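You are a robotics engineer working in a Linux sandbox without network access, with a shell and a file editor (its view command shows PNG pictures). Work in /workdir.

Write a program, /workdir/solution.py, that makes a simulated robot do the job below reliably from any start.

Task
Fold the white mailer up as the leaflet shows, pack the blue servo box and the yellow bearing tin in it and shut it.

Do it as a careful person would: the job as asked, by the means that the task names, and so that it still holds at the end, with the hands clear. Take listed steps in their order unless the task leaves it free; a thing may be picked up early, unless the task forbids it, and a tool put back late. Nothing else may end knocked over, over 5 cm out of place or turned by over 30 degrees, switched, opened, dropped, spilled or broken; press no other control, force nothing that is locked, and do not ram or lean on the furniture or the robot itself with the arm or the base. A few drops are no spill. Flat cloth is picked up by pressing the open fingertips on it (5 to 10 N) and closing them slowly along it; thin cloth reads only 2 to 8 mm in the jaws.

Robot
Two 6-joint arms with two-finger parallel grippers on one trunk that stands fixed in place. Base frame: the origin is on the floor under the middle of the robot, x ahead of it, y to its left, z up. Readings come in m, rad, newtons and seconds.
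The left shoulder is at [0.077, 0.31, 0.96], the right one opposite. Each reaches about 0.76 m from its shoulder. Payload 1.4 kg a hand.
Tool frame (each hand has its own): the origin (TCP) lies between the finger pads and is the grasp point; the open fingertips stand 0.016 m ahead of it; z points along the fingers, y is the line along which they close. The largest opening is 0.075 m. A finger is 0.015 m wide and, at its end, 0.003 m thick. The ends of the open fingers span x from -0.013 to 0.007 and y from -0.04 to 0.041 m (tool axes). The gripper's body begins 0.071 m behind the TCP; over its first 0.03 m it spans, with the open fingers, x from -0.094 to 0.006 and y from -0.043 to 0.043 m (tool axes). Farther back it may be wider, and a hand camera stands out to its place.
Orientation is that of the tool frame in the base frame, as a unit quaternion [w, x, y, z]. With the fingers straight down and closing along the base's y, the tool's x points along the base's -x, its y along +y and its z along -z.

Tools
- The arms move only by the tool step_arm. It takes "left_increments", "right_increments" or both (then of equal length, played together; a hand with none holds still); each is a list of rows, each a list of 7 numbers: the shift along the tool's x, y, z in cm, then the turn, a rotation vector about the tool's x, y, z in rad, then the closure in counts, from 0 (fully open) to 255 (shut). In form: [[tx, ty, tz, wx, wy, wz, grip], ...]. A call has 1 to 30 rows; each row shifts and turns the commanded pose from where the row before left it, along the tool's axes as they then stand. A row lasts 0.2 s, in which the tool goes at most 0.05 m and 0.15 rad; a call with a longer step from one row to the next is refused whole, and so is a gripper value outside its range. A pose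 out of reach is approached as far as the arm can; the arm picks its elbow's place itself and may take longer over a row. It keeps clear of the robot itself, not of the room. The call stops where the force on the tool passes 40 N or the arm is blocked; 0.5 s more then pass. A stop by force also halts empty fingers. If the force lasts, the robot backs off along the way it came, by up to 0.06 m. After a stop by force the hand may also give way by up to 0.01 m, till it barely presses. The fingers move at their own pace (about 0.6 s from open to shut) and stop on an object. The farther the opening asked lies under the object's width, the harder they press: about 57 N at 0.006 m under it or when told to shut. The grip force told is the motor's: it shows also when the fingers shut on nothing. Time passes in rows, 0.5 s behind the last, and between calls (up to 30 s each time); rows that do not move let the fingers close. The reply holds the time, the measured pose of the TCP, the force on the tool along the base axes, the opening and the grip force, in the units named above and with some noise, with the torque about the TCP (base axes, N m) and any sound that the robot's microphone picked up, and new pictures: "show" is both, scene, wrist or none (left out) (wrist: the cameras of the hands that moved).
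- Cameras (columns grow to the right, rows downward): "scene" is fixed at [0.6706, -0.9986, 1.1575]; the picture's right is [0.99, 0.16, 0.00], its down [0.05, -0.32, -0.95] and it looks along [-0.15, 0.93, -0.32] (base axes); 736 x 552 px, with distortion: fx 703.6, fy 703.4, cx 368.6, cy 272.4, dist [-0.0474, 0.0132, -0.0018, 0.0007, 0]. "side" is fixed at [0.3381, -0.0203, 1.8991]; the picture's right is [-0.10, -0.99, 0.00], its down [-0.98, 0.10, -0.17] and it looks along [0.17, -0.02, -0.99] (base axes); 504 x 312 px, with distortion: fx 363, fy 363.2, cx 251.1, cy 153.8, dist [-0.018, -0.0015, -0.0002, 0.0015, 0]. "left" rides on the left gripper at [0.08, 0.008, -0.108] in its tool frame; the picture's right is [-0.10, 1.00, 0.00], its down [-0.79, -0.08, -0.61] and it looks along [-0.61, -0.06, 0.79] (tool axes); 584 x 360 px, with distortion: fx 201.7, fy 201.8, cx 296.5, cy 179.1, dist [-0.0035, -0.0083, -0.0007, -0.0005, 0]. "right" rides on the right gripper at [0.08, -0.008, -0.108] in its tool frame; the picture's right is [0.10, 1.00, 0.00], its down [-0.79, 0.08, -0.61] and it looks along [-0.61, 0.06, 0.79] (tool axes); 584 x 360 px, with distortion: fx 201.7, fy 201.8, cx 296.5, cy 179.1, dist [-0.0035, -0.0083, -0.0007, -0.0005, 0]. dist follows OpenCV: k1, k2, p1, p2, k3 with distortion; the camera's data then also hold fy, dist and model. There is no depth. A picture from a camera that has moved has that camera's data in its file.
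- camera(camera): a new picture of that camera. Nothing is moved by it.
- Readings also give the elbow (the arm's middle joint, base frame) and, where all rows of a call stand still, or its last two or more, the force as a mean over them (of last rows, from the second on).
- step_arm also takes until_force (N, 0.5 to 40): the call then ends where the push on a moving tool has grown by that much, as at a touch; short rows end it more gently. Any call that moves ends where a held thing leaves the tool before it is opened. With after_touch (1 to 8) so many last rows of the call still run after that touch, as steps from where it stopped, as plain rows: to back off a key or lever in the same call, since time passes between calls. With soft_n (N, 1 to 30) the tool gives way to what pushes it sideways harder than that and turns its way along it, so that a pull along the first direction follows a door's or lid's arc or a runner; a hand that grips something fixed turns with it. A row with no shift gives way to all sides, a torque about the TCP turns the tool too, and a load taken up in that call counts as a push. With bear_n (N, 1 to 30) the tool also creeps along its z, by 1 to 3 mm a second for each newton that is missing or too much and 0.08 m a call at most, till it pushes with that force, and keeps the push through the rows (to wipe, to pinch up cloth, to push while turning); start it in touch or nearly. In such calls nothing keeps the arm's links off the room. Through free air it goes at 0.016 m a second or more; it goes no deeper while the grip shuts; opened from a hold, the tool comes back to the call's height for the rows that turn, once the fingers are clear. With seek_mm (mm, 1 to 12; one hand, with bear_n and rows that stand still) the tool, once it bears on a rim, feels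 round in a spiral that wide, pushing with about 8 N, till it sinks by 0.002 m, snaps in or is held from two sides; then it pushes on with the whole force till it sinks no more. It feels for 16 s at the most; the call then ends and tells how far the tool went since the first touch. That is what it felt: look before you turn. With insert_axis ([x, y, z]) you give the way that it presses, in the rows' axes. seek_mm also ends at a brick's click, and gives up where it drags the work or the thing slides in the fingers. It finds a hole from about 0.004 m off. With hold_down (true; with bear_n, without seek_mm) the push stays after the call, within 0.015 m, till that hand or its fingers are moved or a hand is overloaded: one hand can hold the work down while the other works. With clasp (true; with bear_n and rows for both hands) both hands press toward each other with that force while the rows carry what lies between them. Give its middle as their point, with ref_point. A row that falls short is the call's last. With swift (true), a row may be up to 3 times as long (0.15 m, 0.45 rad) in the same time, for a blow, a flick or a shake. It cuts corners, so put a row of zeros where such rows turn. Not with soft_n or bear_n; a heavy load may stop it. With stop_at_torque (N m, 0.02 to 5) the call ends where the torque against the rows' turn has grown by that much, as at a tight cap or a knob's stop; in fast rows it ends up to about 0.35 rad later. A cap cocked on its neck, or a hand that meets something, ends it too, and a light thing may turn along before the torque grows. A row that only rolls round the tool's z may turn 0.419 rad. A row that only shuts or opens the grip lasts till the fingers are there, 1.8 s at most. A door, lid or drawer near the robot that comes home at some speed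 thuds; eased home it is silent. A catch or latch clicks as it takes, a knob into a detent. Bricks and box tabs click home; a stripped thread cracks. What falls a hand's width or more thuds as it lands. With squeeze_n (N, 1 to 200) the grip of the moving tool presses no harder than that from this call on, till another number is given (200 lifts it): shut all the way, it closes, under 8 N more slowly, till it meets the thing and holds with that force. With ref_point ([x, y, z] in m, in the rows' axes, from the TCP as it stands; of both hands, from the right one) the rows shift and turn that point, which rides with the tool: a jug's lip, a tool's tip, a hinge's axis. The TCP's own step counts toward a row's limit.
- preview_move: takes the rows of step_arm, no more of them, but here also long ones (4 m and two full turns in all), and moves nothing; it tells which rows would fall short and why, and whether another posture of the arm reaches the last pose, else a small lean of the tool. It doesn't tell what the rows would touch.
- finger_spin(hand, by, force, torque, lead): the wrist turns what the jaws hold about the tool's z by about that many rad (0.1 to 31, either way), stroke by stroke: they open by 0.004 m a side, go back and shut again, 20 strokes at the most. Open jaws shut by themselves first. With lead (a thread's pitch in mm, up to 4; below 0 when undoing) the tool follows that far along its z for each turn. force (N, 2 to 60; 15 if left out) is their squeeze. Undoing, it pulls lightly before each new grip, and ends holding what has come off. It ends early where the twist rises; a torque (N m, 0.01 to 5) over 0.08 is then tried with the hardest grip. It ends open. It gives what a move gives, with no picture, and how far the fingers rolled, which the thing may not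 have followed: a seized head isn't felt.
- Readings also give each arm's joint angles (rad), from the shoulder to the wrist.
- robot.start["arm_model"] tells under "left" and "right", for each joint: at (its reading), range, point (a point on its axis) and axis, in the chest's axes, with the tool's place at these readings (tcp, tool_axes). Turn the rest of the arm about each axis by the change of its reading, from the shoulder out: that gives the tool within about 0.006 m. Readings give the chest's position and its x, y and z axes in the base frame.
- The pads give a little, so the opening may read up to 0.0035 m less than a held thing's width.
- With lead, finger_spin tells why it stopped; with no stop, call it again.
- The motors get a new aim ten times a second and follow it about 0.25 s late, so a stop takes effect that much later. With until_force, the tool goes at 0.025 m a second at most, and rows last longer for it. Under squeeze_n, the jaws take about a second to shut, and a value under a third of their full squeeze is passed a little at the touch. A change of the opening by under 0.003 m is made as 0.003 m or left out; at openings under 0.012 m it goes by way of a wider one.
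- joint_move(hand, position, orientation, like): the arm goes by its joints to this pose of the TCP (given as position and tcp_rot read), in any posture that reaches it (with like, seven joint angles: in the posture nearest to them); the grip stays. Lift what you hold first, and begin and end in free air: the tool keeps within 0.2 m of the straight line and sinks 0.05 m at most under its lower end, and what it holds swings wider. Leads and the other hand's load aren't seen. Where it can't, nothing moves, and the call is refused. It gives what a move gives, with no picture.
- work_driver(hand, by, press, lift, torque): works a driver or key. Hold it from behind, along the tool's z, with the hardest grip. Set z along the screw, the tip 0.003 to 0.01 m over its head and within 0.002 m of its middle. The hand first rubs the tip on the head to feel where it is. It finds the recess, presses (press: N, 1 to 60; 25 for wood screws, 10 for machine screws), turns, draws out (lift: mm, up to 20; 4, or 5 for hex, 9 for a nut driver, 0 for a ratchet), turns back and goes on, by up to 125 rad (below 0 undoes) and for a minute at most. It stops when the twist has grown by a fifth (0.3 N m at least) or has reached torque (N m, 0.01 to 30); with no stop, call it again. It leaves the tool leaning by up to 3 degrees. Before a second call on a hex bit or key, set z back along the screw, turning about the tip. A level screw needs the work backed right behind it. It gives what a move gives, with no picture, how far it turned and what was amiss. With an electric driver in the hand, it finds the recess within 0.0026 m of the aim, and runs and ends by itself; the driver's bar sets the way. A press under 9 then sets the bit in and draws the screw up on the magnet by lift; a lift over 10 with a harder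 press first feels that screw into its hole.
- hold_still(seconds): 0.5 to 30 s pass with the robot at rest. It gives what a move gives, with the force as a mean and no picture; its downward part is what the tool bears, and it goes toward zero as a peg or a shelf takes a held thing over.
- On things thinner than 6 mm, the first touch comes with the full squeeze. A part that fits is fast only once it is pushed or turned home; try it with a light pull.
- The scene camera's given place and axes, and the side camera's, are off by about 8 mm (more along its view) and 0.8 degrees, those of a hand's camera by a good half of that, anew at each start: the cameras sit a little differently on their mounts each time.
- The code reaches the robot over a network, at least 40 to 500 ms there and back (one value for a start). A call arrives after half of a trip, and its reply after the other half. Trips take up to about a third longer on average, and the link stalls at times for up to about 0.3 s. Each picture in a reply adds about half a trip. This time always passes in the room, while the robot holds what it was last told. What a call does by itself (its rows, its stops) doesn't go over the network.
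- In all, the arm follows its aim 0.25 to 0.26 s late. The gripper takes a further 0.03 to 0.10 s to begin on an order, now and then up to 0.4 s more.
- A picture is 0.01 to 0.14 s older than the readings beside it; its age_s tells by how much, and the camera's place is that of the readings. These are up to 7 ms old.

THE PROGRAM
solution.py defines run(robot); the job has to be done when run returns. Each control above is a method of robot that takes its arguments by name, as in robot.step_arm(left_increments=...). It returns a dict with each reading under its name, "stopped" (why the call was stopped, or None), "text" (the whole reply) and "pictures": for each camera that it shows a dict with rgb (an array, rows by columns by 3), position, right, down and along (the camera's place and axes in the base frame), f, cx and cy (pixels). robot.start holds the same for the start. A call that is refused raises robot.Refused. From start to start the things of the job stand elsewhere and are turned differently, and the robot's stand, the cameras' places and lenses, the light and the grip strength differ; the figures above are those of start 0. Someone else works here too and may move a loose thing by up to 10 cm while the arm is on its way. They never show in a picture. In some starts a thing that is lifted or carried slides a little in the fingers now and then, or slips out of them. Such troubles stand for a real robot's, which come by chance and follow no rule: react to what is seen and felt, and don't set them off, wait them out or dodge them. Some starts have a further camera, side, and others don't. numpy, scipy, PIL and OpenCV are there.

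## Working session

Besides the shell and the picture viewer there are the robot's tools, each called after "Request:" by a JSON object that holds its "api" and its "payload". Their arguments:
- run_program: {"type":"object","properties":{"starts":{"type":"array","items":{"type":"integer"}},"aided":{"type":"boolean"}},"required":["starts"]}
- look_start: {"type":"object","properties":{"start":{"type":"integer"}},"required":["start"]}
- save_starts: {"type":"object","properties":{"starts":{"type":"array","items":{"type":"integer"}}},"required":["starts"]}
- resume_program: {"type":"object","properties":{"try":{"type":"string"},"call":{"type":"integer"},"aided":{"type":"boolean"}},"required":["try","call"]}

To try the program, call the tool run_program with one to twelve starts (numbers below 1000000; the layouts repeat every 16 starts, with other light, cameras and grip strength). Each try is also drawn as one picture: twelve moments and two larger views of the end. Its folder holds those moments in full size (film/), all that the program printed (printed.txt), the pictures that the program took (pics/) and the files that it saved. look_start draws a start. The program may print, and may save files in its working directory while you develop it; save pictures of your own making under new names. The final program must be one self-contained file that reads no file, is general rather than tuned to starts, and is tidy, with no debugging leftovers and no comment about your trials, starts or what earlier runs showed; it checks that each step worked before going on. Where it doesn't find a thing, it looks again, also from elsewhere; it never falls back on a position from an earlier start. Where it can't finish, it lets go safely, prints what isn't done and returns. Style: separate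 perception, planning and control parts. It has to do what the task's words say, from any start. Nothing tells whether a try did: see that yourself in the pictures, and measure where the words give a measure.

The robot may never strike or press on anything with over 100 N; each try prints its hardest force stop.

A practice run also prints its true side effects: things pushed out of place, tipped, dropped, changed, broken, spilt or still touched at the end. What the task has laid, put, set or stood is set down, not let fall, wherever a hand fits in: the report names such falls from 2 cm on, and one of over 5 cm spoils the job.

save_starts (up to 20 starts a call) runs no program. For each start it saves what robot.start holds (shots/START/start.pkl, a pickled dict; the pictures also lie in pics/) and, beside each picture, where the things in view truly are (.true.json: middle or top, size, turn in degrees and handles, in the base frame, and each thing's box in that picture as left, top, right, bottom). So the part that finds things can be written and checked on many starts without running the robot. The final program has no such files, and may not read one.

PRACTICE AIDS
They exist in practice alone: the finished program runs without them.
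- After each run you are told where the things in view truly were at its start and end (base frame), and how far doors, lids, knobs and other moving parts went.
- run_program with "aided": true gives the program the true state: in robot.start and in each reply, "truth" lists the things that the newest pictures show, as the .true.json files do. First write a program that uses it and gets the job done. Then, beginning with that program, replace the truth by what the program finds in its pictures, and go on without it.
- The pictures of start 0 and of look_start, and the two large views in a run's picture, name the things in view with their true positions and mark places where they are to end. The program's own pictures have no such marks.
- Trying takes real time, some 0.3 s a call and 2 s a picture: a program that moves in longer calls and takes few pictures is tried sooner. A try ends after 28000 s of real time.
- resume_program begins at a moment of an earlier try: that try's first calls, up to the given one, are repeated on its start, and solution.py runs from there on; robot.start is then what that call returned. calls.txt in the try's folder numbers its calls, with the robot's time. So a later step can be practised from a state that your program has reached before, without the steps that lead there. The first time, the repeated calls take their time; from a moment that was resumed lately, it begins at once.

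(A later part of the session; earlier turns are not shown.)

Request:
{"api": "run_program", "payload": {"starts": [45,46,47,48,49,50], "aided": true}}

```text
start 45: the program ran to its end; ended at 1263 s after 363 calls; force stops 0; side effects: none; picture: runs/134_start45/film.png
truly, at the start (base frame, m): white mailer middle [0.317, -0.038, 0.741], turned -121.0 degrees; blue servo box middle [0.408, 0.28, 0.75], turned 88.0 degrees; white mailer inside top [0.321, -0.04, 0.743], turned -121.0 degrees; yellow bearing tin middle [0.461, -0.342, 0.748], turned 95.0 degrees; white mailer left front ear middle [0.307, 0.109, 0.741], turned to -0.0 degrees (shut 90.0, open 0.0); white mailer left outer wall middle [0.384, 0.072, 0.741], turned to -0.0 degrees (shut 90.0, open 0.0); white mailer left wall top middle [0.401, 0.1, 0.741], turned to 0.0 degrees (shut 90.0, open 0.0); white mailer left inner wall middle [0.418, 0.127, 0.741], turned to 0.0 degrees (shut 90.0, open 0.0); white mailer front wall middle [0.244, 0.007, 0.741], turned to 0.0 degrees (shut 90.0, open 0.0); white mailer left back ear middle [0.452, 0.021, 0.741], turned to 0.0 degrees (shut 90.0, open 0.0); white mailer right back ear middle [0.328, -0.184, 0.741], turned to 0.0 degrees (shut 90.0, open 0.0); white mailer right outer wall middle [0.251, -0.147, 0.741], turned to -0.0 degrees (shut 90.0, open 0.0); white mailer right wall top middle [0.234, -0.175, 0.741], turned to 0.0 degrees (shut 90.0, open 0.0); white mailer back wall middle [0.391, -0.082, 0.741], turned to -0.0 degrees (shut 90.0, open 0.0); white mailer right inner wall middle [0.217, -0.203, 0.741], turned to 0.0 degrees (shut 90.0, open 0.0); white mailer right front ear middle [0.183, -0.096, 0.741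], turned to -0.0 degrees (shut 90.0, open 0.0)
truly, at the end (base frame, m): white mailer middle [0.426, -0.005, 0.741], turned -94.0 degrees; white mailer left wall top middle [0.432, 0.09, 0.8], turned to 92.7 degrees (shut 90.0, open 0.0); white mailer right wall top middle [0.42, -0.1, 0.8], turned to 93.1 degrees (shut 90.0, open 0.0); white mailer left outer wall middle [0.432, 0.094, 0.771], turned to 89.5 degrees (shut 90.0, open 0.0); white mailer right outer wall middle [0.42, -0.103, 0.771], turned to 89.5 degrees (shut 90.0, open 0.0); white mailer left inner wall middle [0.432, 0.087, 0.771], turned to 86.6 degrees (shut 90.0, open 0.0); white mailer left lid wing middle [0.431, 0.077, 0.777], turned to 103.3 degrees (shut 90.0, open 0.0); white mailer right inner wall middle [0.42, -0.096, 0.771], turned to 86.2 degrees (shut 90.0, open 0.0); white mailer right lid wing middle [0.421, -0.087, 0.777], turned to 103.1 degrees (shut 90.0, open 0.0); white mailer lid middle [0.426, -0.005, 0.798], turned to 91.2 degrees (shut 90.0, open 0.0); white mailer front wall middle [0.369, -0.001, 0.771], turned to 89.2 degrees (shut 90.0, open 0.0); white mailer back wall middle [0.482, -0.008, 0.771], turned to 91.2 degrees (shut 90.0, open 0.0); mailer leaflet middle [0.752, -0.042, 0.873], turned -97.0 degrees
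truly, parts that move: white mailer left front ear turns from 90 (shut) to 0 (open) degrees: -0 at the start, -1.2 to 92.2 on the way, 89.5 at the end; white mailer left outer wall turns from 90 (shut) to 0 (open) degrees: -0 at the start, -0.1 to 90.4 on the way, 89.5 at the end; white mailer left wall top turns from 90 (shut) to 0 (open) degrees: 0 at the start, -0.9 to 95 on the way, 92.7 at the end; white mailer left inner wall turns from 90 (shut) to 0 (open) degrees: 0 at the start, 0 to 109.3 on the way, 86.6 at the end; white mailer front wall turns from 90 (shut) to 0 (open) degrees: 0 at the start, 0 to 134.5 on the way, 89.2 at the end; white mailer left back ear turns from 90 (shut) to 0 (open) degrees: 0 at the start, -22.9 to 91.3 on the way, 89.5 at the end; white mailer right back ear turns from 90 (shut) to 0 (open) degrees: 0 at the start, -22.9 to 91.7 on the way, 89.5 at the end; white mailer right outer wall turns from 90 (shut) to 0 (open) degrees: -0 at the start, -0.1 to 90.4 on the way, 89.5 at the end

start 46: the program ran to its end; ended at 1227 s after 338 calls; force stops 0; side effects: none; picture: runs/134_start46/film.png
truly, at the start (base frame, m): white mailer middle [0.395, -0.116, 0.741], turned -108.0 degrees; blue servo box middle [0.403, 0.227, 0.75], turned 86.0 degrees; white mailer inside top [0.399, -0.117, 0.743], turned -108.0 degrees; yellow bearing tin middle [0.445, -0.33, 0.748], turned -106.0 degrees; white mailer left front ear middle [0.351, 0.025, 0.741], turned to -0.0 degrees (shut 90.0, open 0.0); white mailer front wall middle [0.313, -0.089, 0.741], turned to 0.0 degrees (shut 90.0, open 0.0); white mailer left outer wall middle [0.434, 0.006, 0.741], turned to -0.0 degrees (shut 90.0, open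 0.0); white mailer left wall top middle [0.444, 0.037, 0.741], turned to 0.0 degrees (shut 90.0, open 0.0); white mailer left inner wall middle [0.454, 0.068, 0.741], turned to 0.0 degrees (shut 90.0, open 0.0); white mailer right front ear middle [0.277, -0.203, 0.741], turned to -0.0 degrees (shut 90.0, open 0.0); white mailer left back ear middle [0.512, -0.028, 0.741], turned to 0.0 degrees (shut 90.0, open 0.0); white mailer right inner wall middle [0.335, -0.299, 0.741], turned to 0.0 degrees (shut 90.0, open 0.0); white mailer back wall middle [0.477, -0.142, 0.741], turned to -0.0 degrees (shut 90.0, open 0.0); white mailer right outer wall middle [0.355, -0.237, 0.741], turned to -0.0 degrees (shut 90.0, open 0.0); white mailer right wall top middle [0.345, -0.269, 0.741], turned to 0.0 degrees (shut 90.0, open 0.0); white mailer right back ear middle [0.438, -0.256, 0.741], turned to 0.0 degrees (shut 90.0, open 0.0)
truly, at the end (base frame, m): white mailer middle [0.405, 0.012, 0.741], turned -82.0 degrees; white mailer right wall top middle [0.417, -0.083, 0.8], turned to 93.4 degrees (shut 90.0, open 0.0); white mailer left wall top middle [0.393, 0.106, 0.8], turned to 92.4 degrees (shut 90.0, open 0.0); white mailer right outer wall middle [0.418, -0.086, 0.771], turned to 89.5 degrees (shut 90.0, open 0.0); white mailer right inner wall middle [0.417, -0.079, 0.771], turned to 85.9 degrees (shut 90.0, open 0.0); white mailer left outer wall middle [0.392, 0.109, 0.771], turned to 89.5 degrees (shut 90.0, open 0.0); white mailer right lid wing middle [0.416, -0.07, 0.777], turned to 103.1 degrees (shut 90.0, open 0.0); white mailer left inner wall middle [0.393, 0.102, 0.771], turned to 86.9 degrees (shut 90.0, open 0.0); white mailer left lid wing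 middle [0.395, 0.093, 0.777], turned to 103.3 degrees (shut 90.0, open 0.0); white mailer lid middle [0.405, 0.012, 0.798], turned to 91.4 degrees (shut 90.0, open 0.0); white mailer front wall middle [0.349, 0.004, 0.771], turned to 89.4 degrees (shut 90.0, open 0.0); white mailer back wall middle [0.46, 0.019, 0.771], turned to 91.0 degrees (shut 90.0, open 0.0); mailer leaflet middle [0.818, -0.048, 0.873], turned -93.0 degrees
truly, parts that move: white mailer left front ear turns from 90 (shut) to 0 (open) degrees: -0 at the start, -22.5 to 94.6 on the way, 89.5 at the end; white mailer front wall turns from 90 (shut) to 0 (open) degrees: 0 at the start, 0 to 142.7 on the way, 89.4 at the end; white mailer left outer wall turns from 90 (shut) to 0 (open) degrees: -0 at the start, -0.1 to 90.5 on the way, 89.5 at the end; white mailer left wall top turns from 90 (shut) to 0 (open) degrees: 0 at the start, -0.5 to 92.9 on the way, 92.4 at the end; white mailer left inner wall turns from 90 (shut) to 0 (open) degrees: 0 at the start, -0.8 to 105.3 on the way, 86.9 at the end; white mailer right front ear turns from 90 (shut) to 0 (open) degrees: -0 at the start, -22.5 to 94 on the way, 89.5 at the end; white mailer left back ear turns from 90 (shut) to 0 (open) degrees: 0 at the start, -22.6 to 94.7 on the way, 89.5 at the end; white mailer right inner wall turns from 90 (shut) to 0 (open) degrees: 0 at the start, -0.4 to 105.9 on the way, 85.9 at the end

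start 47: the program ran to its end; ended at 1185 s after 358 calls; force stops 1, the hardest at 40 N; side effects: none; picture: runs/134_start47/film.png
truly, at the start (base frame, m): white mailer middle [0.341, -0.129, 0.741], turned -76.0 degrees; blue servo box middle [0.376, 0.259, 0.75], turned -104.0 degrees; white mailer inside top [0.345, -0.128, 0.743], turned -76.0 degrees; yellow bearing tin middle [0.43, -0.411, 0.748], turned -126.0 degrees; white mailer left inner wall middle [0.295, 0.059, 0.741], turned to 0.0 degrees (shut 90.0, open 0.0); white mailer left wall top middle [0.303, 0.027, 0.741], turned to 0.0 degrees (shut 90.0, open 0.0); white mailer left outer wall middle [0.311, -0.005, 0.741], turned to -0.0 degrees (shut 90.0, open 0.0); white mailer left front ear middle [0.23, -0.033, 0.741], turned to -0.0 degrees (shut 90.0, open 0.0); white mailer left back ear middle [0.395, 0.008, 0.741], turned to 0.0 degrees (shut 90.0, open 0.0); white mailer front wall middle [0.258, -0.149, 0.741], turned to 0.0 degrees (shut 90.0, open 0.0); white mailer left lid wing middle [0.482, 0.018, 0.741], turned to 0.0 degrees (shut 90.0, open 0.0); white mailer back wall middle [0.425, -0.108, 0.741], turned to -0.0 degrees (shut 90.0, open 0.0); white mailer lid middle [0.507, -0.088, 0.741], turned to -0.0 degrees (shut 90.0, open 0.0); white mailer right inner wall middle [0.387, -0.316, 0.741], turned to 0.0 degrees (shut 90.0, open 0.0); white mailer right front ear middle [0.288, -0.265, 0.741], turned to -0.0 degrees (shut 90.0, open 0.0); white mailer right outer wall middle [0.372, -0.253, 0.741], turned to -0.0 degrees (shut 90.0, open 0.0)
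truly, at the end (base frame, m): white mailer right wall top middle [0.417, -0.103, 0.8], turned to 92.4 degrees (shut 90.0, open 0.0); white mailer left wall top middle [0.414, 0.087, 0.8], turned to 92.7 degrees (shut 90.0, open 0.0); white mailer right outer wall middle [0.417, -0.107, 0.771], turned to 89.5 degrees (shut 90.0, open 0.0); white mailer left outer wall middle [0.414, 0.09, 0.771], turned to 89.5 degrees (shut 90.0, open 0.0); white mailer right inner wall middle [0.417, -0.099, 0.771], turned to 86.9 degrees (shut 90.0, open 0.0); white mailer left inner wall middle [0.414, 0.083, 0.771], turned to 86.6 degrees (shut 90.0, open 0.0); white mailer right lid wing middle [0.418, -0.09, 0.777], turned to 103.0 degrees (shut 90.0, open 0.0); white mailer left lid wing middle [0.415, 0.074, 0.777], turned to 103.3 degrees (shut 90.0, open 0.0); white mailer lid middle [0.416, -0.008, 0.798], turned to 91.4 degrees (shut 90.0, open 0.0); white mailer front wall middle [0.359, -0.009, 0.771], turned to 89.4 degrees (shut 90.0, open 0.0); white mailer back wall middle [0.471, -0.007, 0.771], turned to 91.0 degrees (shut 90.0, open 0.0); mailer leaflet middle [0.746, -0.149, 0.873], turned -97.0 degrees
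truly, parts that move: white mailer left inner wall turns from 90 (shut) to 0 (open) degrees: 0 at the start, 0 to 110.6 on the way, 86.6 at the end; white mailer left wall top turns from 90 (shut) to 0 (open) degrees: 0 at the start, -0.4 to 95.6 on the way, 92.7 at the end; white mailer left outer wall turns from 90 (shut) to 0 (open) degrees: -0 at the start, -0.1 to 90.4 on the way, 89.5 at the end; white mailer left front ear turns from 90 (shut) to 0 (open) degrees: -0 at the start, -27.8 to 92 on the way, 89.5 at the end; white mailer left back ear turns from 90 (shut) to 0 (open) degrees: 0 at the start, -22.3 to 94 on the way, 89.5 at the end; white mailer front wall turns from 90 (shut) to 0 (open) degrees: 0 at the start, 0 to 143.8 on the way, 89.4 at the end; white mailer left lid wing turns from 90 (shut) to 0 (open) degrees: 0 at the start, 0 to 172 on the way, 103.3 at the end; white mailer back wall turns from 90 (shut) to 0 (open) degrees: -0 at the start, -0 to 146.4 on the way, 91 at the end

start 48: the program ran to its end; ended at 1199 s after 363 calls; force stops 0; side effects: none; picture: runs/134_start48/film.png
truly, at the start (base frame, m): white mailer middle [0.485, -0.023, 0.741], turned -117.0 degrees; blue servo box middle [0.505, 0.303, 0.75], turned -156.0 degrees; white mailer inside top [0.489, -0.025, 0.743], turned -117.0 degrees; yellow bearing tin middle [0.582, -0.377, 0.748], turned -38.0 degrees; white mailer front wall middle [0.408, 0.015, 0.741], turned to 0.0 degrees (shut 90.0, open 0.0); white mailer left front ear middle [0.463, 0.122, 0.741], turned to -0.0 degrees (shut 90.0, open 0.0); white mailer right front ear middle [0.355, -0.092, 0.741], turned to -0.0 degrees (shut 90.0, open 0.0); white mailer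 right inner wall middle [0.398, -0.196, 0.741], turned to 0.0 degrees (shut 90.0, open 0.0); white mailer right wall top middle [0.413, -0.167, 0.741], turned to 0.0 degrees (shut 90.0, open 0.0); white mailer right outer wall middle [0.427, -0.138, 0.741], turned to -0.0 degrees (shut 90.0, open 0.0); white mailer left outer wall middle [0.543, 0.091, 0.741], turned to -0.0 degrees (shut 90.0, open 0.0); white mailer left wall top middle [0.557, 0.12, 0.741], turned to 0.0 degrees (shut 90.0, open 0.0); white mailer right back ear middle [0.507, -0.169, 0.741], turned to 0.0 degrees (shut 90.0, open 0.0); white mailer left inner wall middle [0.572, 0.149, 0.741], turned to 0.0 degrees (shut 90.0, open 0.0); white mailer back wall middle [0.562, -0.062, 0.741], turned to -0.0 degrees (shut 90.0, open 0.0); white mailer left back ear middle [0.615, 0.045, 0.741], turned to 0.0 degrees (shut 90.0, open 0.0)
truly, at the end (base frame, m): white mailer middle [0.424, 0.0, 0.741], turned -88.0 degrees; white mailer right wall top middle [0.428, -0.095, 0.8], turned to 92.8 degrees (shut 90.0, open 0.0); white mailer left wall top middle [0.421, 0.095, 0.8], turned to 92.9 degrees (shut 90.0, open 0.0); white mailer right outer wall middle [0.428, -0.098, 0.771], turned to 89.5 degrees (shut 90.0, open 0.0); white mailer left outer wall middle [0.421, 0.099, 0.771], turned to 89.5 degrees (shut 90.0, open 0.0); white mailer right inner wall middle [0.428, -0.091, 0.771], turned to 86.5 degrees (shut 90.0, open 0.0); white mailer left inner wall middle [0.421, 0.092, 0.771], turned to 86.4 degrees (shut 90.0, open 0.0); white mailer right lid wing middle [0.428, -0.082, 0.777], turned to 103.1 degrees (shut 90.0, open 0.0); white mailer left lid wing middle [0.422, 0.082,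 0.777], turned to 103.3 degrees (shut 90.0, open 0.0); white mailer lid middle [0.425, 0.0, 0.798], turned to 91.1 degrees (shut 90.0, open 0.0); white mailer front wall middle [0.367, -0.002, 0.771], turned to 89.1 degrees (shut 90.0, open 0.0); white mailer tuck flap middle [0.37, -0.002, 0.77], turned to 88.4 degrees (shut 90.0, open 0.0); white mailer back wall middle [0.48, 0.002, 0.771], turned to 91.3 degrees (shut 90.0, open 0.0)
truly, parts that move: white mailer front wall turns from 90 (shut) to 0 (open) degrees: 0 at the start, -0.1 to 141.6 on the way, 89.1 at the end; white mailer left front ear turns from 90 (shut) to 0 (open) degrees: -0 at the start, -18.3 to 96.9 on the way, 89.5 at the end; white mailer right front ear turns from 90 (shut) to 0 (open) degrees: -0 at the start, -18.3 to 89.8 on the way, 89.5 at the end; white mailer right inner wall turns from 90 (shut) to 0 (open) degrees: 0 at the start, 0 to 109.7 on the way, 86.5 at the end; white mailer right wall top turns from 90 (shut) to 0 (open) degrees: 0 at the start, -0.3 to 98.9 on the way, 92.8 at the end; white mailer right outer wall turns from 90 (shut) to 0 (open) degrees: -0 at the start, -0.1 to 90.2 on the way, 89.5 at the end; white mailer left outer wall turns from 90 (shut) to 0 (open) degrees: -0 at the start, -0.1 to 91.3 on the way, 89.5 at the end; white mailer left wall top turns from 90 (shut) to 0 (open) degrees: 0 at the start, -0.6 to 95.7 on the way, 92.9 at the end

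start 49: the program ran to its end; ended at 1191 s after 367 calls; force stops 0; side effects: none; picture: runs/134_start49/film.png
truly, at the start (base frame, m): white mailer middle [0.379, -0.068, 0.741], turned -93.0 degrees; blue servo box middle [0.455, 0.297, 0.75], turned -53.0 degrees; white mailer inside top [0.383, -0.068, 0.743], turned -93.0 degrees; yellow bearing tin middle [0.441, -0.378, 0.748], turned 55.0 degrees; white mailer left front ear middle [0.301, 0.056, 0.741], turned to -0.0 degrees (shut 90.0, open 0.0); white mailer left wall top middle [0.387, 0.093, 0.741], turned to 0.0 degrees (shut 90.0, open 0.0); white mailer left outer wall middle [0.386, 0.06, 0.741], turned to -0.0 degrees (shut 90.0, open 0.0); white mailer left inner wall middle [0.389, 0.125, 0.741], turned to 0.0 degrees (shut 90.0, open 0.0); white mailer front wall middle [0.293, -0.063, 0.741], turned to 0.0 degrees (shut 90.0, open 0.0); white mailer left back ear middle [0.47, 0.047, 0.741], turned to 0.0 degrees (shut 90.0, open 0.0); white mailer back wall middle [0.465, -0.073, 0.741], turned to -0.0 degrees (shut 90.0, open 0.0); white mailer left lid wing middle [0.556, 0.031, 0.741], turned to 0.0 degrees (shut 90.0, open 0.0); white mailer right front ear middle [0.287, -0.183, 0.741], turned to -0.0 degrees (shut 90.0, open 0.0); white mailer lid middle [0.549, -0.077, 0.741], turned to -0.0 degrees (shut 90.0, open 0.0); white mailer right outer wall middle [0.371, -0.196, 0.741], turned to -0.0 degrees (shut 90.0, open 0.0); white mailer right inner wall middle [0.368, -0.261, 0.741], turned to 0.0 degrees (shut 90.0, open 0.0)
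truly, at the end (base frame, m): white mailer middle [0.407, 0.005, 0.741], turned -88.0 degrees; white mailer right wall top middle [0.411, -0.09, 0.8], turned to 92.8 degrees (shut 90.0, open 0.0); white mailer left wall top middle [0.403, 0.1, 0.8], turned to 92.7 degrees (shut 90.0, open 0.0); white mailer right outer wall middle [0.411, -0.094, 0.771], turned to 89.5 degrees (shut 90.0, open 0.0); white mailer left outer wall middle [0.403, 0.103, 0.771], turned to 89.5 degrees (shut 90.0, open 0.0); white mailer right inner wall middle [0.41, -0.087, 0.771], turned to 86.5 degrees (shut 90.0, open 0.0); white mailer right lid wing middle [0.411, -0.077, 0.777], turned to 103.1 degrees (shut 90.0, open 0.0); white mailer left inner wall middle [0.403, 0.096, 0.771], turned to 86.6 degrees (shut 90.0, open 0.0); white mailer left lid wing middle [0.404, 0.087, 0.777], turned to 103.3 degrees (shut 90.0, open 0.0); white mailer lid middle [0.407, 0.005, 0.798], turned to 91.4 degrees (shut 90.0, open 0.0); white mailer front wall middle [0.35, 0.002, 0.771], turned to 89.4 degrees (shut 90.0, open 0.0); white mailer back wall middle [0.463, 0.007, 0.771], turned to 91.0 degrees (shut 90.0, open 0.0)
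truly, parts that move: white mailer left front ear turns from 90 (shut) to 0 (open) degrees: -0 at the start, -16.7 to 93.8 on the way, 89.5 at the end; white mailer left wall top turns from 90 (shut) to 0 (open) degrees: 0 at the start, -0.4 to 94 on the way, 92.7 at the end; white mailer left outer wall turns from 90 (shut) to 0 (open) degrees: -0 at the start, -0.1 to 90.5 on the way, 89.5 at the end; white mailer left inner wall turns from 90 (shut) to 0 (open) degrees: 0 at the start, 0 to 107.5 on the way, 86.6 at the end; white mailer front wall turns from 90 (shut) to 0 (open) degrees: 0 at the start, 0 to 140.6 on the way, 89.4 at the end; white mailer left back ear turns from 90 (shut) to 0 (open) degrees: 0 at the start, -7.8 to 94.2 on the way, 89.5 at the end; white mailer back wall turns from 90 (shut) to 0 (open) degrees: -0 at the start, -0.2 to 136.4 on the way, 91 at the end; white mailer left lid wing turns from 90 (shut) to 0 (open) degrees: 0 at the start, 0 to 172 on the way, 103.3 at the end

start 50: the program ran to its end; ended at 1586 s after 452 calls; force stops 0; side effects: none; picture: runs/134_start50/film.png
truly, at the start (base frame, m): white mailer middle [0.41, 0.05, 0.741], turned -77.0 degrees; blue servo box middle [0.467, 0.336, 0.75], turned -33.0 degrees; white mailer inside top [0.414, 0.051, 0.743], turned -77.0 degrees; yellow bearing tin middle [0.488, -0.346, 0.748], turned 44.0 degrees; white mailer right front ear middle [0.354, -0.086, 0.741], turned to -0.0 degrees (shut 90.0, open 0.0); white mailer right inner wall middle [0.453, -0.138, 0.741], turned to 0.0 degrees (shut 90.0, open 0.0); white mailer right wall top middle [0.445, -0.107, 0.741], turned to 0.0 degrees (shut 90.0, open 0.0); white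 mailer right outer wall middle [0.438, -0.075, 0.741], turned to -0.0 degrees (shut 90.0, open 0.0); white mailer left front ear middle [0.301, 0.148, 0.741], turned to -0.0 degrees (shut 90.0, open 0.0); white mailer left outer wall middle [0.381, 0.175, 0.741], turned to -0.0 degrees (shut 90.0, open 0.0); white mailer front wall middle [0.326, 0.031, 0.741], turned to 0.0 degrees (shut 90.0, open 0.0); white mailer left wall top middle [0.374, 0.207, 0.741], turned to 0.0 degrees (shut 90.0, open 0.0); white mailer left inner wall middle [0.367, 0.238, 0.741], turned to 0.0 degrees (shut 90.0, open 0.0); white mailer right back ear middle [0.519, -0.048, 0.741], turned to 0.0 degrees (shut 90.0, open 0.0); white mailer left back ear middle [0.466, 0.186, 0.741], turned to 0.0 degrees (shut 90.0, open 0.0); white mailer back wall middle [0.494, 0.069, 0.741], turned to -0.0 degrees (shut 90.0, open 0.0)
truly, at the end (base frame, m): white mailer middle [0.446, 0.004, 0.741], turned -94.0 degrees; blue servo box middle [0.449, 0.051, 0.753], turned -7.0 degrees; white mailer inside top [0.45, 0.003, 0.743], turned -94.0 degrees; yellow bearing tin middle [0.419, -0.02, 0.751], turned 12.0 degrees; white mailer left lid wing middle [0.505, 0.108, 0.856], turned to 15.8 degrees (shut 90.0, open 0.0); white mailer right lid wing middle [0.477, -0.081, 0.857], turned to 103.6 degrees (shut 90.0, open 0.0); white mailer left wall top middle [0.453, 0.099, 0.8], turned to 92.0 degrees (shut 90.0, open 0.0); white mailer right wall top middle [0.439, -0.091, 0.8], turned to 92.6 degrees (shut 90.0, open 0.0); white mailer right outer wall middle [0.439, -0.095, 0.771], turned to 89.5 degrees (shut 90.0, open 0.0); white mailer left outer wall middle [0.453, 0.102, 0.771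], turned to 89.5 degrees (shut 90.0, open 0.0); white mailer right inner wall middle [0.44, -0.088, 0.771], turned to 86.7 degrees (shut 90.0, open 0.0); white mailer left inner wall middle [0.452, 0.095, 0.771], turned to 87.3 degrees (shut 90.0, open 0.0); white mailer tuck flap middle [0.49, 0.001, 0.932], turned to 35.5 degrees (shut 90.0, open 0.0); white mailer lid middle [0.503, 0.0, 0.855], turned to -1.3 degrees (shut 90.0, open 0.0); white mailer front wall middle [0.39, 0.007, 0.771], turned to 90.0 degrees (shut 90.0, open 0.0); white mailer back wall middle [0.502, 0.0, 0.771], turned to 90.1 degrees (shut 90.0, open 0.0)
truly, parts that move: white mailer right front ear turns from 90 (shut) to 0 (open) degrees: -0 at the start, -17.8 to 89.8 on the way, 89.5 at the end; white mailer right inner wall turns from 90 (shut) to 0 (open) degrees: 0 at the start, 0 to 110 on the way, 86.7 at the end; white mailer right wall top turns from 90 (shut) to 0 (open) degrees: 0 at the start, -0.2 to 98.9 on the way, 92.6 at the end; white mailer right outer wall turns from 90 (shut) to 0 (open) degrees: -0 at the start, -0.1 to 90.3 on the way, 89.5 at the end; white mailer left front ear turns from 90 (shut) to 0 (open) degrees: -0 at the start, -17.8 to 94.9 on the way, 89.5 at the end; white mailer left outer wall turns from 90 (shut) to 0 (open) degrees: -0 at the start, -0.1 to 90.9 on the way, 89.5 at the end; white mailer front wall turns from 90 (shut) to 0 (open) degrees: 0 at the start, 0 to 141.3 on the way, 90 at the end; white mailer left wall top turns from 90 (shut) to 0 (open) degrees: 0 at the start, -1.5 to 93.4 on the way, 92 at the end
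```

```bash
cd /workdir; dev/seg 134_start50 pack END 135 gather | head -64; for s in 45 46 47 48 49 50; do echo "--- $s $(grep -c LOOK runs/134_start$s/log.txt) looks"; sed '/== pack/q' runs/134_start$s/log.txt | grep -E "^(While|  #)" | grep -v "heard: click, click" | cut -c1-100; done; grep "== pack" runs/134_start50/log.txt
```

```text
## 134_start50
 342 grip_lid l[-63 57 123] w2/54 F3 LLW=3 @414,5,-89
 345 crease_tuck r[184 32 202] w30/0 F2 TF=36 @418,7,-88
LOOK 349 [39] q0.19 TF=42 @406,-2,-88
 350 grip_wing r[129 90 119] w16/0 F6 @417,6,-88
 352 grip_wing r[54 67 119] w0/24 F1 l[-63 57 123] w2/54 F2 RLW=35 @412,8,-89
While folding the lid's wings: the wing is not in the right jaws.
 353 back_off r[118 71 187] w0/25 F2
 354 back_off l[-185 61 121] w44/0 F4 LLW=10
LOOK 359 [40] q0.19 RLW=37 @402,2,-90 50s
 360 grip_lid l[-62 55 124] w2/54 F1 LLW=3 @411,7,-89
 361 grip_wing r[128 91 119] w16/0 F5 @411,8,-89
 363 grip_wing r[55 47 118] w8/15 F2 l[-60 54 125] w2/54 F1 RLW=172 @419,11,-88
 364 grip_wing l[-122 80 122] w17/0 F4 LLW=11 @419,12,-90
 366 grip_wing l[-73 56 120] w4/21 F6 r[51 49 118] w6/46 F7 @429,1,-92
While folding the lid's wings: the wing is not in the left jaws.
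 367 back_off l[-125 53 186] w24/0 F3 L=-2 LLW=28 @426,11,-92
 368 back_off r[193 44 121] w75/0 F6 RLW=104 @427,12,-92
LOOK 373 [41] q0.21 LLW=31 RLW=104 @414,6,-93
 374 grip_lid l[-63 56 121] w2/55 F2 LLW=3 @425,11,-92
 375 grip_wing r[126 91 119] w16/0 F3 @425,10,-92
 377 grip_wing r[48 49 119] w8/19 F3 l[-63 56 122] w2/54 F4 RLW=172 @428,10,-91
 378 grip_wing l[-125 81 120] w17/0 F4 LLW=16 @429,12,-93
 380 grip_wing l[-66 56 120] w3/13 F3 r[46 47 119] w8/16 F4 LLW=4 @436,2,-91
While folding the lid's wings: the wing is not in the left jaws.
 381 back_off l[-123 53 188] w23/0 F3 LLW=16 @436,6,-93
 382 back_off r[187 33 121] w75/0 F5 RLW=104 @438,7,-92
LOOK 387 [42] q0.20 LLW=17 @425,1,-93
 388 grip_lid l[-62 56 121] w2/53 F2 LLW=3 @436,6,-92
 389 grip_wing r[129 89 117] w16/0 F4
 391 grip_wing r[49 49 120] w8/19 F5 l[-62 56 121] w2/54 F1 RLW=172 @439,7,-92
 392 grip_wing l[-125 79 119] w17/0 F5 LLW=16 @441,9,-94
 394 grip_wing l[-75 57 120] w3/12 F5 r[46 48 119] w8/15 F5 LLW=6 @449,-4,-93
While folding the lid's wings: the wing is not in the left jaws.
 395 back_off l[-130 52 187] w23/0 F2 LLW=16 @447,4,-95
 396 back_off r[188 40 121] w75/0 F5 RLW=104 @450,5,-94
LOOK 401 [43] q0.23 @438,-2,-95
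 402 grip_lid l[-61 54 121] w2/54 F2 L=2 LLW=2 @448,5,-94
 403 slide l[-61 55 121] w2/55 F3 BW=90 @415,6,-89
 404 settle l[-61 54 122] w2/54 F3 @413,6,-89
 405 release l[-188 29 141] w0/42 F1 LLW=16
LOOK 410 [44] q0.23 @402,0,-89
 411 grip_lid l[-61 53 122] w2/54 F3 LLW=2 @410,6,-88
 412 grip_wing r[128 95 118] w16/0 F4 @410,6,-89
 414 grip_wing r[51 46 119] w9/16 F6 l[-61 53 122] w2/54 F4 RLW=172 @417,6,-87
 415 grip_wing l[-124 86 121] w18/0 F3 L=-2 LLW=16 @415,8,-89
 417 grip_wing l[-57 56 121] w2/54 F4 r[48 48 120] w8/13 F3 LLW=4 @423,0,-88
While folding the lid's wings: the wing is not in the left jaws.
 418 back_off l[-119 51 188] w22/0 F2 LLW=16 @424,2,-90
 419 back_off r[185 38 121] w75/0 F6 RLW=104 @425,3,-89
LOOK 424 [45] q0.24 @414,-3,-90
 425 grip_lid l[-61 53 121] w2/54 F1 L=2 LLW=2 @420,3,-89
 426 grip_wing r[129 94 118] w16/0 F2
 428 grip_wing r[53 47 119] w8/14 F6 l[-60 54 122] w2/54 F2 RLW=172 @428,4,-87
 429 grip_wing l[-121 83 122] w18/0 F1 L=-2 LLW=16 @428,6,-89
 431 grip_wing l[-63 55 122] w3/12 F3 r[49 47 119] w8/13 F4 LLW=4 @440,-5,-88
While folding the lid's wings: the wing is not in the left jaws.
 432 back_off l[-120 47 189] w23/0 F2 LLW=16 @440,1,-91
 433 back_off r[190 49 122] w75/0 F5 RLW=104 @434,4,-92
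LOOK 438 [46] q0.21 @422,-2,-94
 439 grip_lid l[-61 52 120] w2/54 F1 L=2 LLW=2 @427,5,-93
 440 grip_wing r[129 98 121] w16/0 F4 @426,5,-93
 442 grip_wing r[53 46 120] w9/12 F5 l[-60 53 121] w2/54 F1 RLW=172 @435,6,-91
 443 grip_wing l[-121 83 119] w17/0 F5 L=-2 LLW=16 @435,9,-94
--- 45 30 looks
--- 46 27 looks
--- 47 30 looks
  #73 stopped in row 19 (left hand): the force on the tool passed its limit at 40 N 
While sliding the mailer into reach: stopped in row 19 (left hand): the force on the tool passed its
While packing the blue servo box: the blue servo box is not in the jaws.
--- 48 29 looks
--- 49 29 looks
While folding the back wall: the left hand was held back.
  #144 stopped in row 2 (left hand): the arm was blocked; the commanded pose is now the measured one
  #147 stopped in row 4 (left hand): the arm was blocked (hand on something outside); the commanded 
  #150 stopped in row 7 (left hand): the arm was blocked (hand on something outside); the commanded 
While packing the yellow bearing tin: the yellow bearing tin is not in the jaws.
--- 50 37 looks
== pack call 341 t=1128
```

```bash
cd /workdir; grep -B3 -A10 "#73" runs/134_start47/log.txt | cut -c1-130; echo; grep -B7 -A22 "back wall: the left" runs/134_start49/log.txt | cut -c1-130; echo; grep -h -E " grip_wing .*l\[.*r\[| grip_wing .*r\[.*l\[" runs/13[234]*/log.txt | grep -v start50 | cut -c15-100 | head -34
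```

```text
find y [4] 432,-410 off 3
 68 gather l[-246   37  139] w0/46 F1 r[130   1 139] w0/46 F2  @341,-129,-76
LOOK 72 [5] q0.45  @340,-126,-76
  #73 stopped in row 19 (left hand): the force on the tool passed its limit at 40 N 
 75 slide l[-126  124    0] w0/0 F1 r[163  68   0] w0/46 F2  @341,-129,-76
While sliding the mailer into reach: stopped in row 19 (left hand): the force on the tool passed its limit at 40 N.
 76 back_off l[-125  122   98] w0/0 F2  @341,-129,-76
 77 back_off r[163  71 102] w0/46 F1  @341,-129,-76
 78 gather l[-247   40  140] w0/0 F2 r[130   0 138] w0/46 F2  @341,-129,-76
LOOK 82 [6] q0.46  @339,-126,-76
 84 slide l[-114  119    0] w0/0 F7 r[151  72   1] w0/46 F6  @373,-8,-91
 85 settle l[-112  118    0] w0/0 F5 r[151  72   1] w0/46 F3  @375,4,-93
 86 slide l[-119  122   58] w0/0 F10 r[169  80  61] w0/46 F2  @375,4,-92
 87 gather l[-182  -31  140] w0/0 F2 r[198 -20 140] w0/46 F3  @375,4,-92

== tip call 131 t=347
 133 press r[68 -9  7] w0/18 F21 BW=18 @397,10,-91
 136 lift_lid l[-186  106   84] w0/26 F5 BW=57 L=4 LLW=14 @410,6,-98
 137 gather l[-186  -66  140] w0/26 F4 L=1 @410,6,-98
LOOK 140 [13] q0.39 BW=56 LLW=15 T=0 @408,-1,-99
 142 press r[144 -24   6] w0/18 F19  @410,6,-98
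 143 back_wall l[-58  82  97] w0/27 F19 BW=80 @410,6,-98
While folding the back wall: the left hand was held back.
  #144 stopped in row 2 (left hand): the arm was blocked; the commanded pose is now the measured one
 146 back_off l[-51  90  58] w0/26 F8 BW=65 @388,2,-91
  #147 stopped in row 4 (left hand): the arm was blocked (hand on something outside); the commanded pose is now the measured one
 149 back_off l[-58  76  16] w0/27 F7 BW=59 @387,2,-91
  #150 stopped in row 7 (left hand): the arm was blocked (hand on something outside); the commanded pose is now the measured one
 152 back_off l[-50  97  31] w0/27 F3  @377,2,-87
 153 back_off r[135 -19 101] w0/18 F3  @377,2,-87
 154 gather l[-187   70  140] w0/27 F5 r[179 -36 137] w0/18 F3  @367,4,-81
LOOK 158 [14] q0.34  @367,-2,-83
 159 press r[145 -22   5] w0/18 F18  @367,4,-81
 164 back_wall l[-167  112  114] w0/26 F5 BW=84 LBE=-8 RBE=-8 @364,5,-80
 165 release r[192 -22 139] w0/18 F2  @364,5,-80
 166 gather l[-188  -13  141] w0/26 F3 r[192 -22 139] w0/18 F1  @364,5,-80
LOOK 170 [15] q0.39 BW=84 LBE=-8 RBE=-7 @364,-2,-82
 171 grip_lid r[ 63  66 120] w2/58 F3  @365,5,-80
 172 slide r[ 63  67 120] w2/58 F4  @409,8,-88
 173 settle r[ 63  67 121] w2/58 F3  @413,8,-88
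 174 release r[194 -42 140] w0/44 F1  @413,8,-88
 175 gather l[-189  -27  141] w0/26 F3 r[190 -28 141] w0/45 F3  @413,8,-88
LOOK 179 [16] q0.38  @413,-0,-90
 180 press r[36 18 10] w0/44 F17  @413,8,-88
 183 front_wall l[-38 -85 109] w0/26 F2 FW=82 LFE=-11 RFE=-11 @415,9,-90

 r[ 46  55 119] w8/51 F1 l[-64  57 120] w2/56 F2 RLW=172 @406,-6,-93
 l[-52  56 120] w8/8 F4 r[ 44  54 118] w9/10 F3 LLW=172 @410,-11,-93
 r[ 45  53 118] w8/31 F2 l[-64  59 120] w2/55 F1 RLW=172 @406,11,-89
 l[-63  57 117] w6/39 F4 r[ 43  53 117] w8/31 F4 LLW=172 @411,5,-90
 r[ 55  54 117] w7/20 F1 l[-61  57 118] w2/60 F1 RLW=172 @414,2,-94
 l[-42  54 118] w9/23 F2 r[ 54  54 117] w7/11 F1 LLW=172 @416,0,-94
 r[ 46  55 117] w8/31 F3 l[-64  56 117] w2/60 F3 RLW=172 @403,-6,-91
 l[-50  52 116] w8/14 F2 r[ 44  54 117] w8/30 F2 LLW=172 @406,-8,-92
 r[ 48  54 117] w8/37 F2 l[-65  56 119] w2/60 F2 RLW=172 @391,-1,-90
 l[-46  53 117] w9/13 F1 r[ 48  54 116] w7/35 F2 LLW=172 @391,0,-91
 r[ 45  53 118] w8/26 F3 l[-65  58 121] w2/54 F1 RLW=172 @396,12,-90
 l[-52  54 119] w8/9 F2 r[ 44  52 118] w8/26 F2 LLW=172 @398,10,-91
 r[ 45  53 119] w8/20 F2 l[-62  56 121] w2/51 F2 RLW=172 @418,-8,-90
 l[-50  55 119] w8/30 F2 r[ 45  53 119] w8/19 F1 BW=90 LLW=172 @419,-10,-90
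 r[ 46  54 117] w8/19 F2 l[-64  55 119] w2/50 F2 RLW=172 @388,-4,-91
 l[-52  53 118] w7/29 F1 r[ 45  54 117] w8/18 F2 LLW=172 @390,-7,-91
 r[ 49  56 116] w8/10 F3 l[-65  60 119] w2/50 F1 RLW=172 @376,-4,-92
 l[-43  55 118] w9/26 F1 r[ 49  55 116] w8/10 F2 BW=90 LLW=172 @381,-6,-92
 r[ 48  54 117] w8/21 F2 l[-63  57 120] w2/50 F1 RLW=172 @411,-4,-93
 l[-44  54 118] w9/26 F3 r[ 49  53 117] w8/19 F1 LLW=172 @412,-3,-93
 r[ 50  56 120] w8/24 F3 l[-62  58 118] w2/55 F1 RLW=172 @419,-3,-95
 l[-44  55 120] w9/12 F1 r[ 51  54 120] w7/22 F2 LLW=172 @422,-2,-96
 r[ 44  54 120] w8/28 F4 l[-63  57 120] w2/58 F1 RLW=172 @397,20,-85
 l[-52  53 116] w7/38 F2 r[ 41  54 119] w8/27 F1 LLW=172 @401,16,-86
 r[ 55  54 116] w6/60 F6 l[-61  55 118] w2/60 F2 RLW=172 @412,-5,-91
 l[-42  51 115] w9/33 F2 r[ 54  53 116] w7/12 F1 LLW=172 @414,-5,-91
 r[ 49  53 115] w7/30 F2 l[-62  58 120] w2/57 F1 BW=90 RLW=172 @418,3,-89
 l[-43  56 119] w9/16 F2 r[ 49  53 115] w7/29 F1 LLW=172 @421,4,-90
 r[ 48  55 115] w8/26 F3 l[-63  57 121] w2/58 F1 RLW=172 @402,7,-89
 l[-48  55 118] w8/10 F2 r[ 48  55 115] w8/26 F1 LLW=172 @404,7,-90
 r[ 54  67 119] w0/24 F1 l[-63  57 123] w2/54 F2 RLW=35 @412,8,-89
 r[ 55  47 118] w8/15 F2 l[-60  54 125] w2/54 F1 RLW=172 @419,11,-88
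 l[-73  56 120] w4/21 F6 r[ 51  49 118] w6/46 F7  @429,1,-92
 r[ 48  49 119] w8/19 F3 l[-63  56 122] w2/54 F4 RLW=172 @428,10,-91
```

```bash
cd /workdir; wc -l src/*; ls runs | tail -8; cat dev/x.py; cat dev/mk
```

```text
   122 src/10_geometry.py
   142 src/20_arm.py
   145 src/30_mailer.py
   203 src/40_perception.py
   103 src/42_table.py
   235 src/45_tracking.py
   184 src/50_planning.py
   594 src/55_folds.py
   194 src/60_control.py
   105 src/70_survey.py
   494 src/80_job.py
  2521 total
133_start51
133_start53
134_start45
134_start46
134_start47
134_start48
134_start49
134_start50
CFG.update(verbose=True)
#!/bin/bash
# dev/mk [experiment.py] : build a development solution.py
cd /workdir; cat src/[0-9]*.py dev/harness.py $1 > solution.py; python3 -m py_compile solution.py
```

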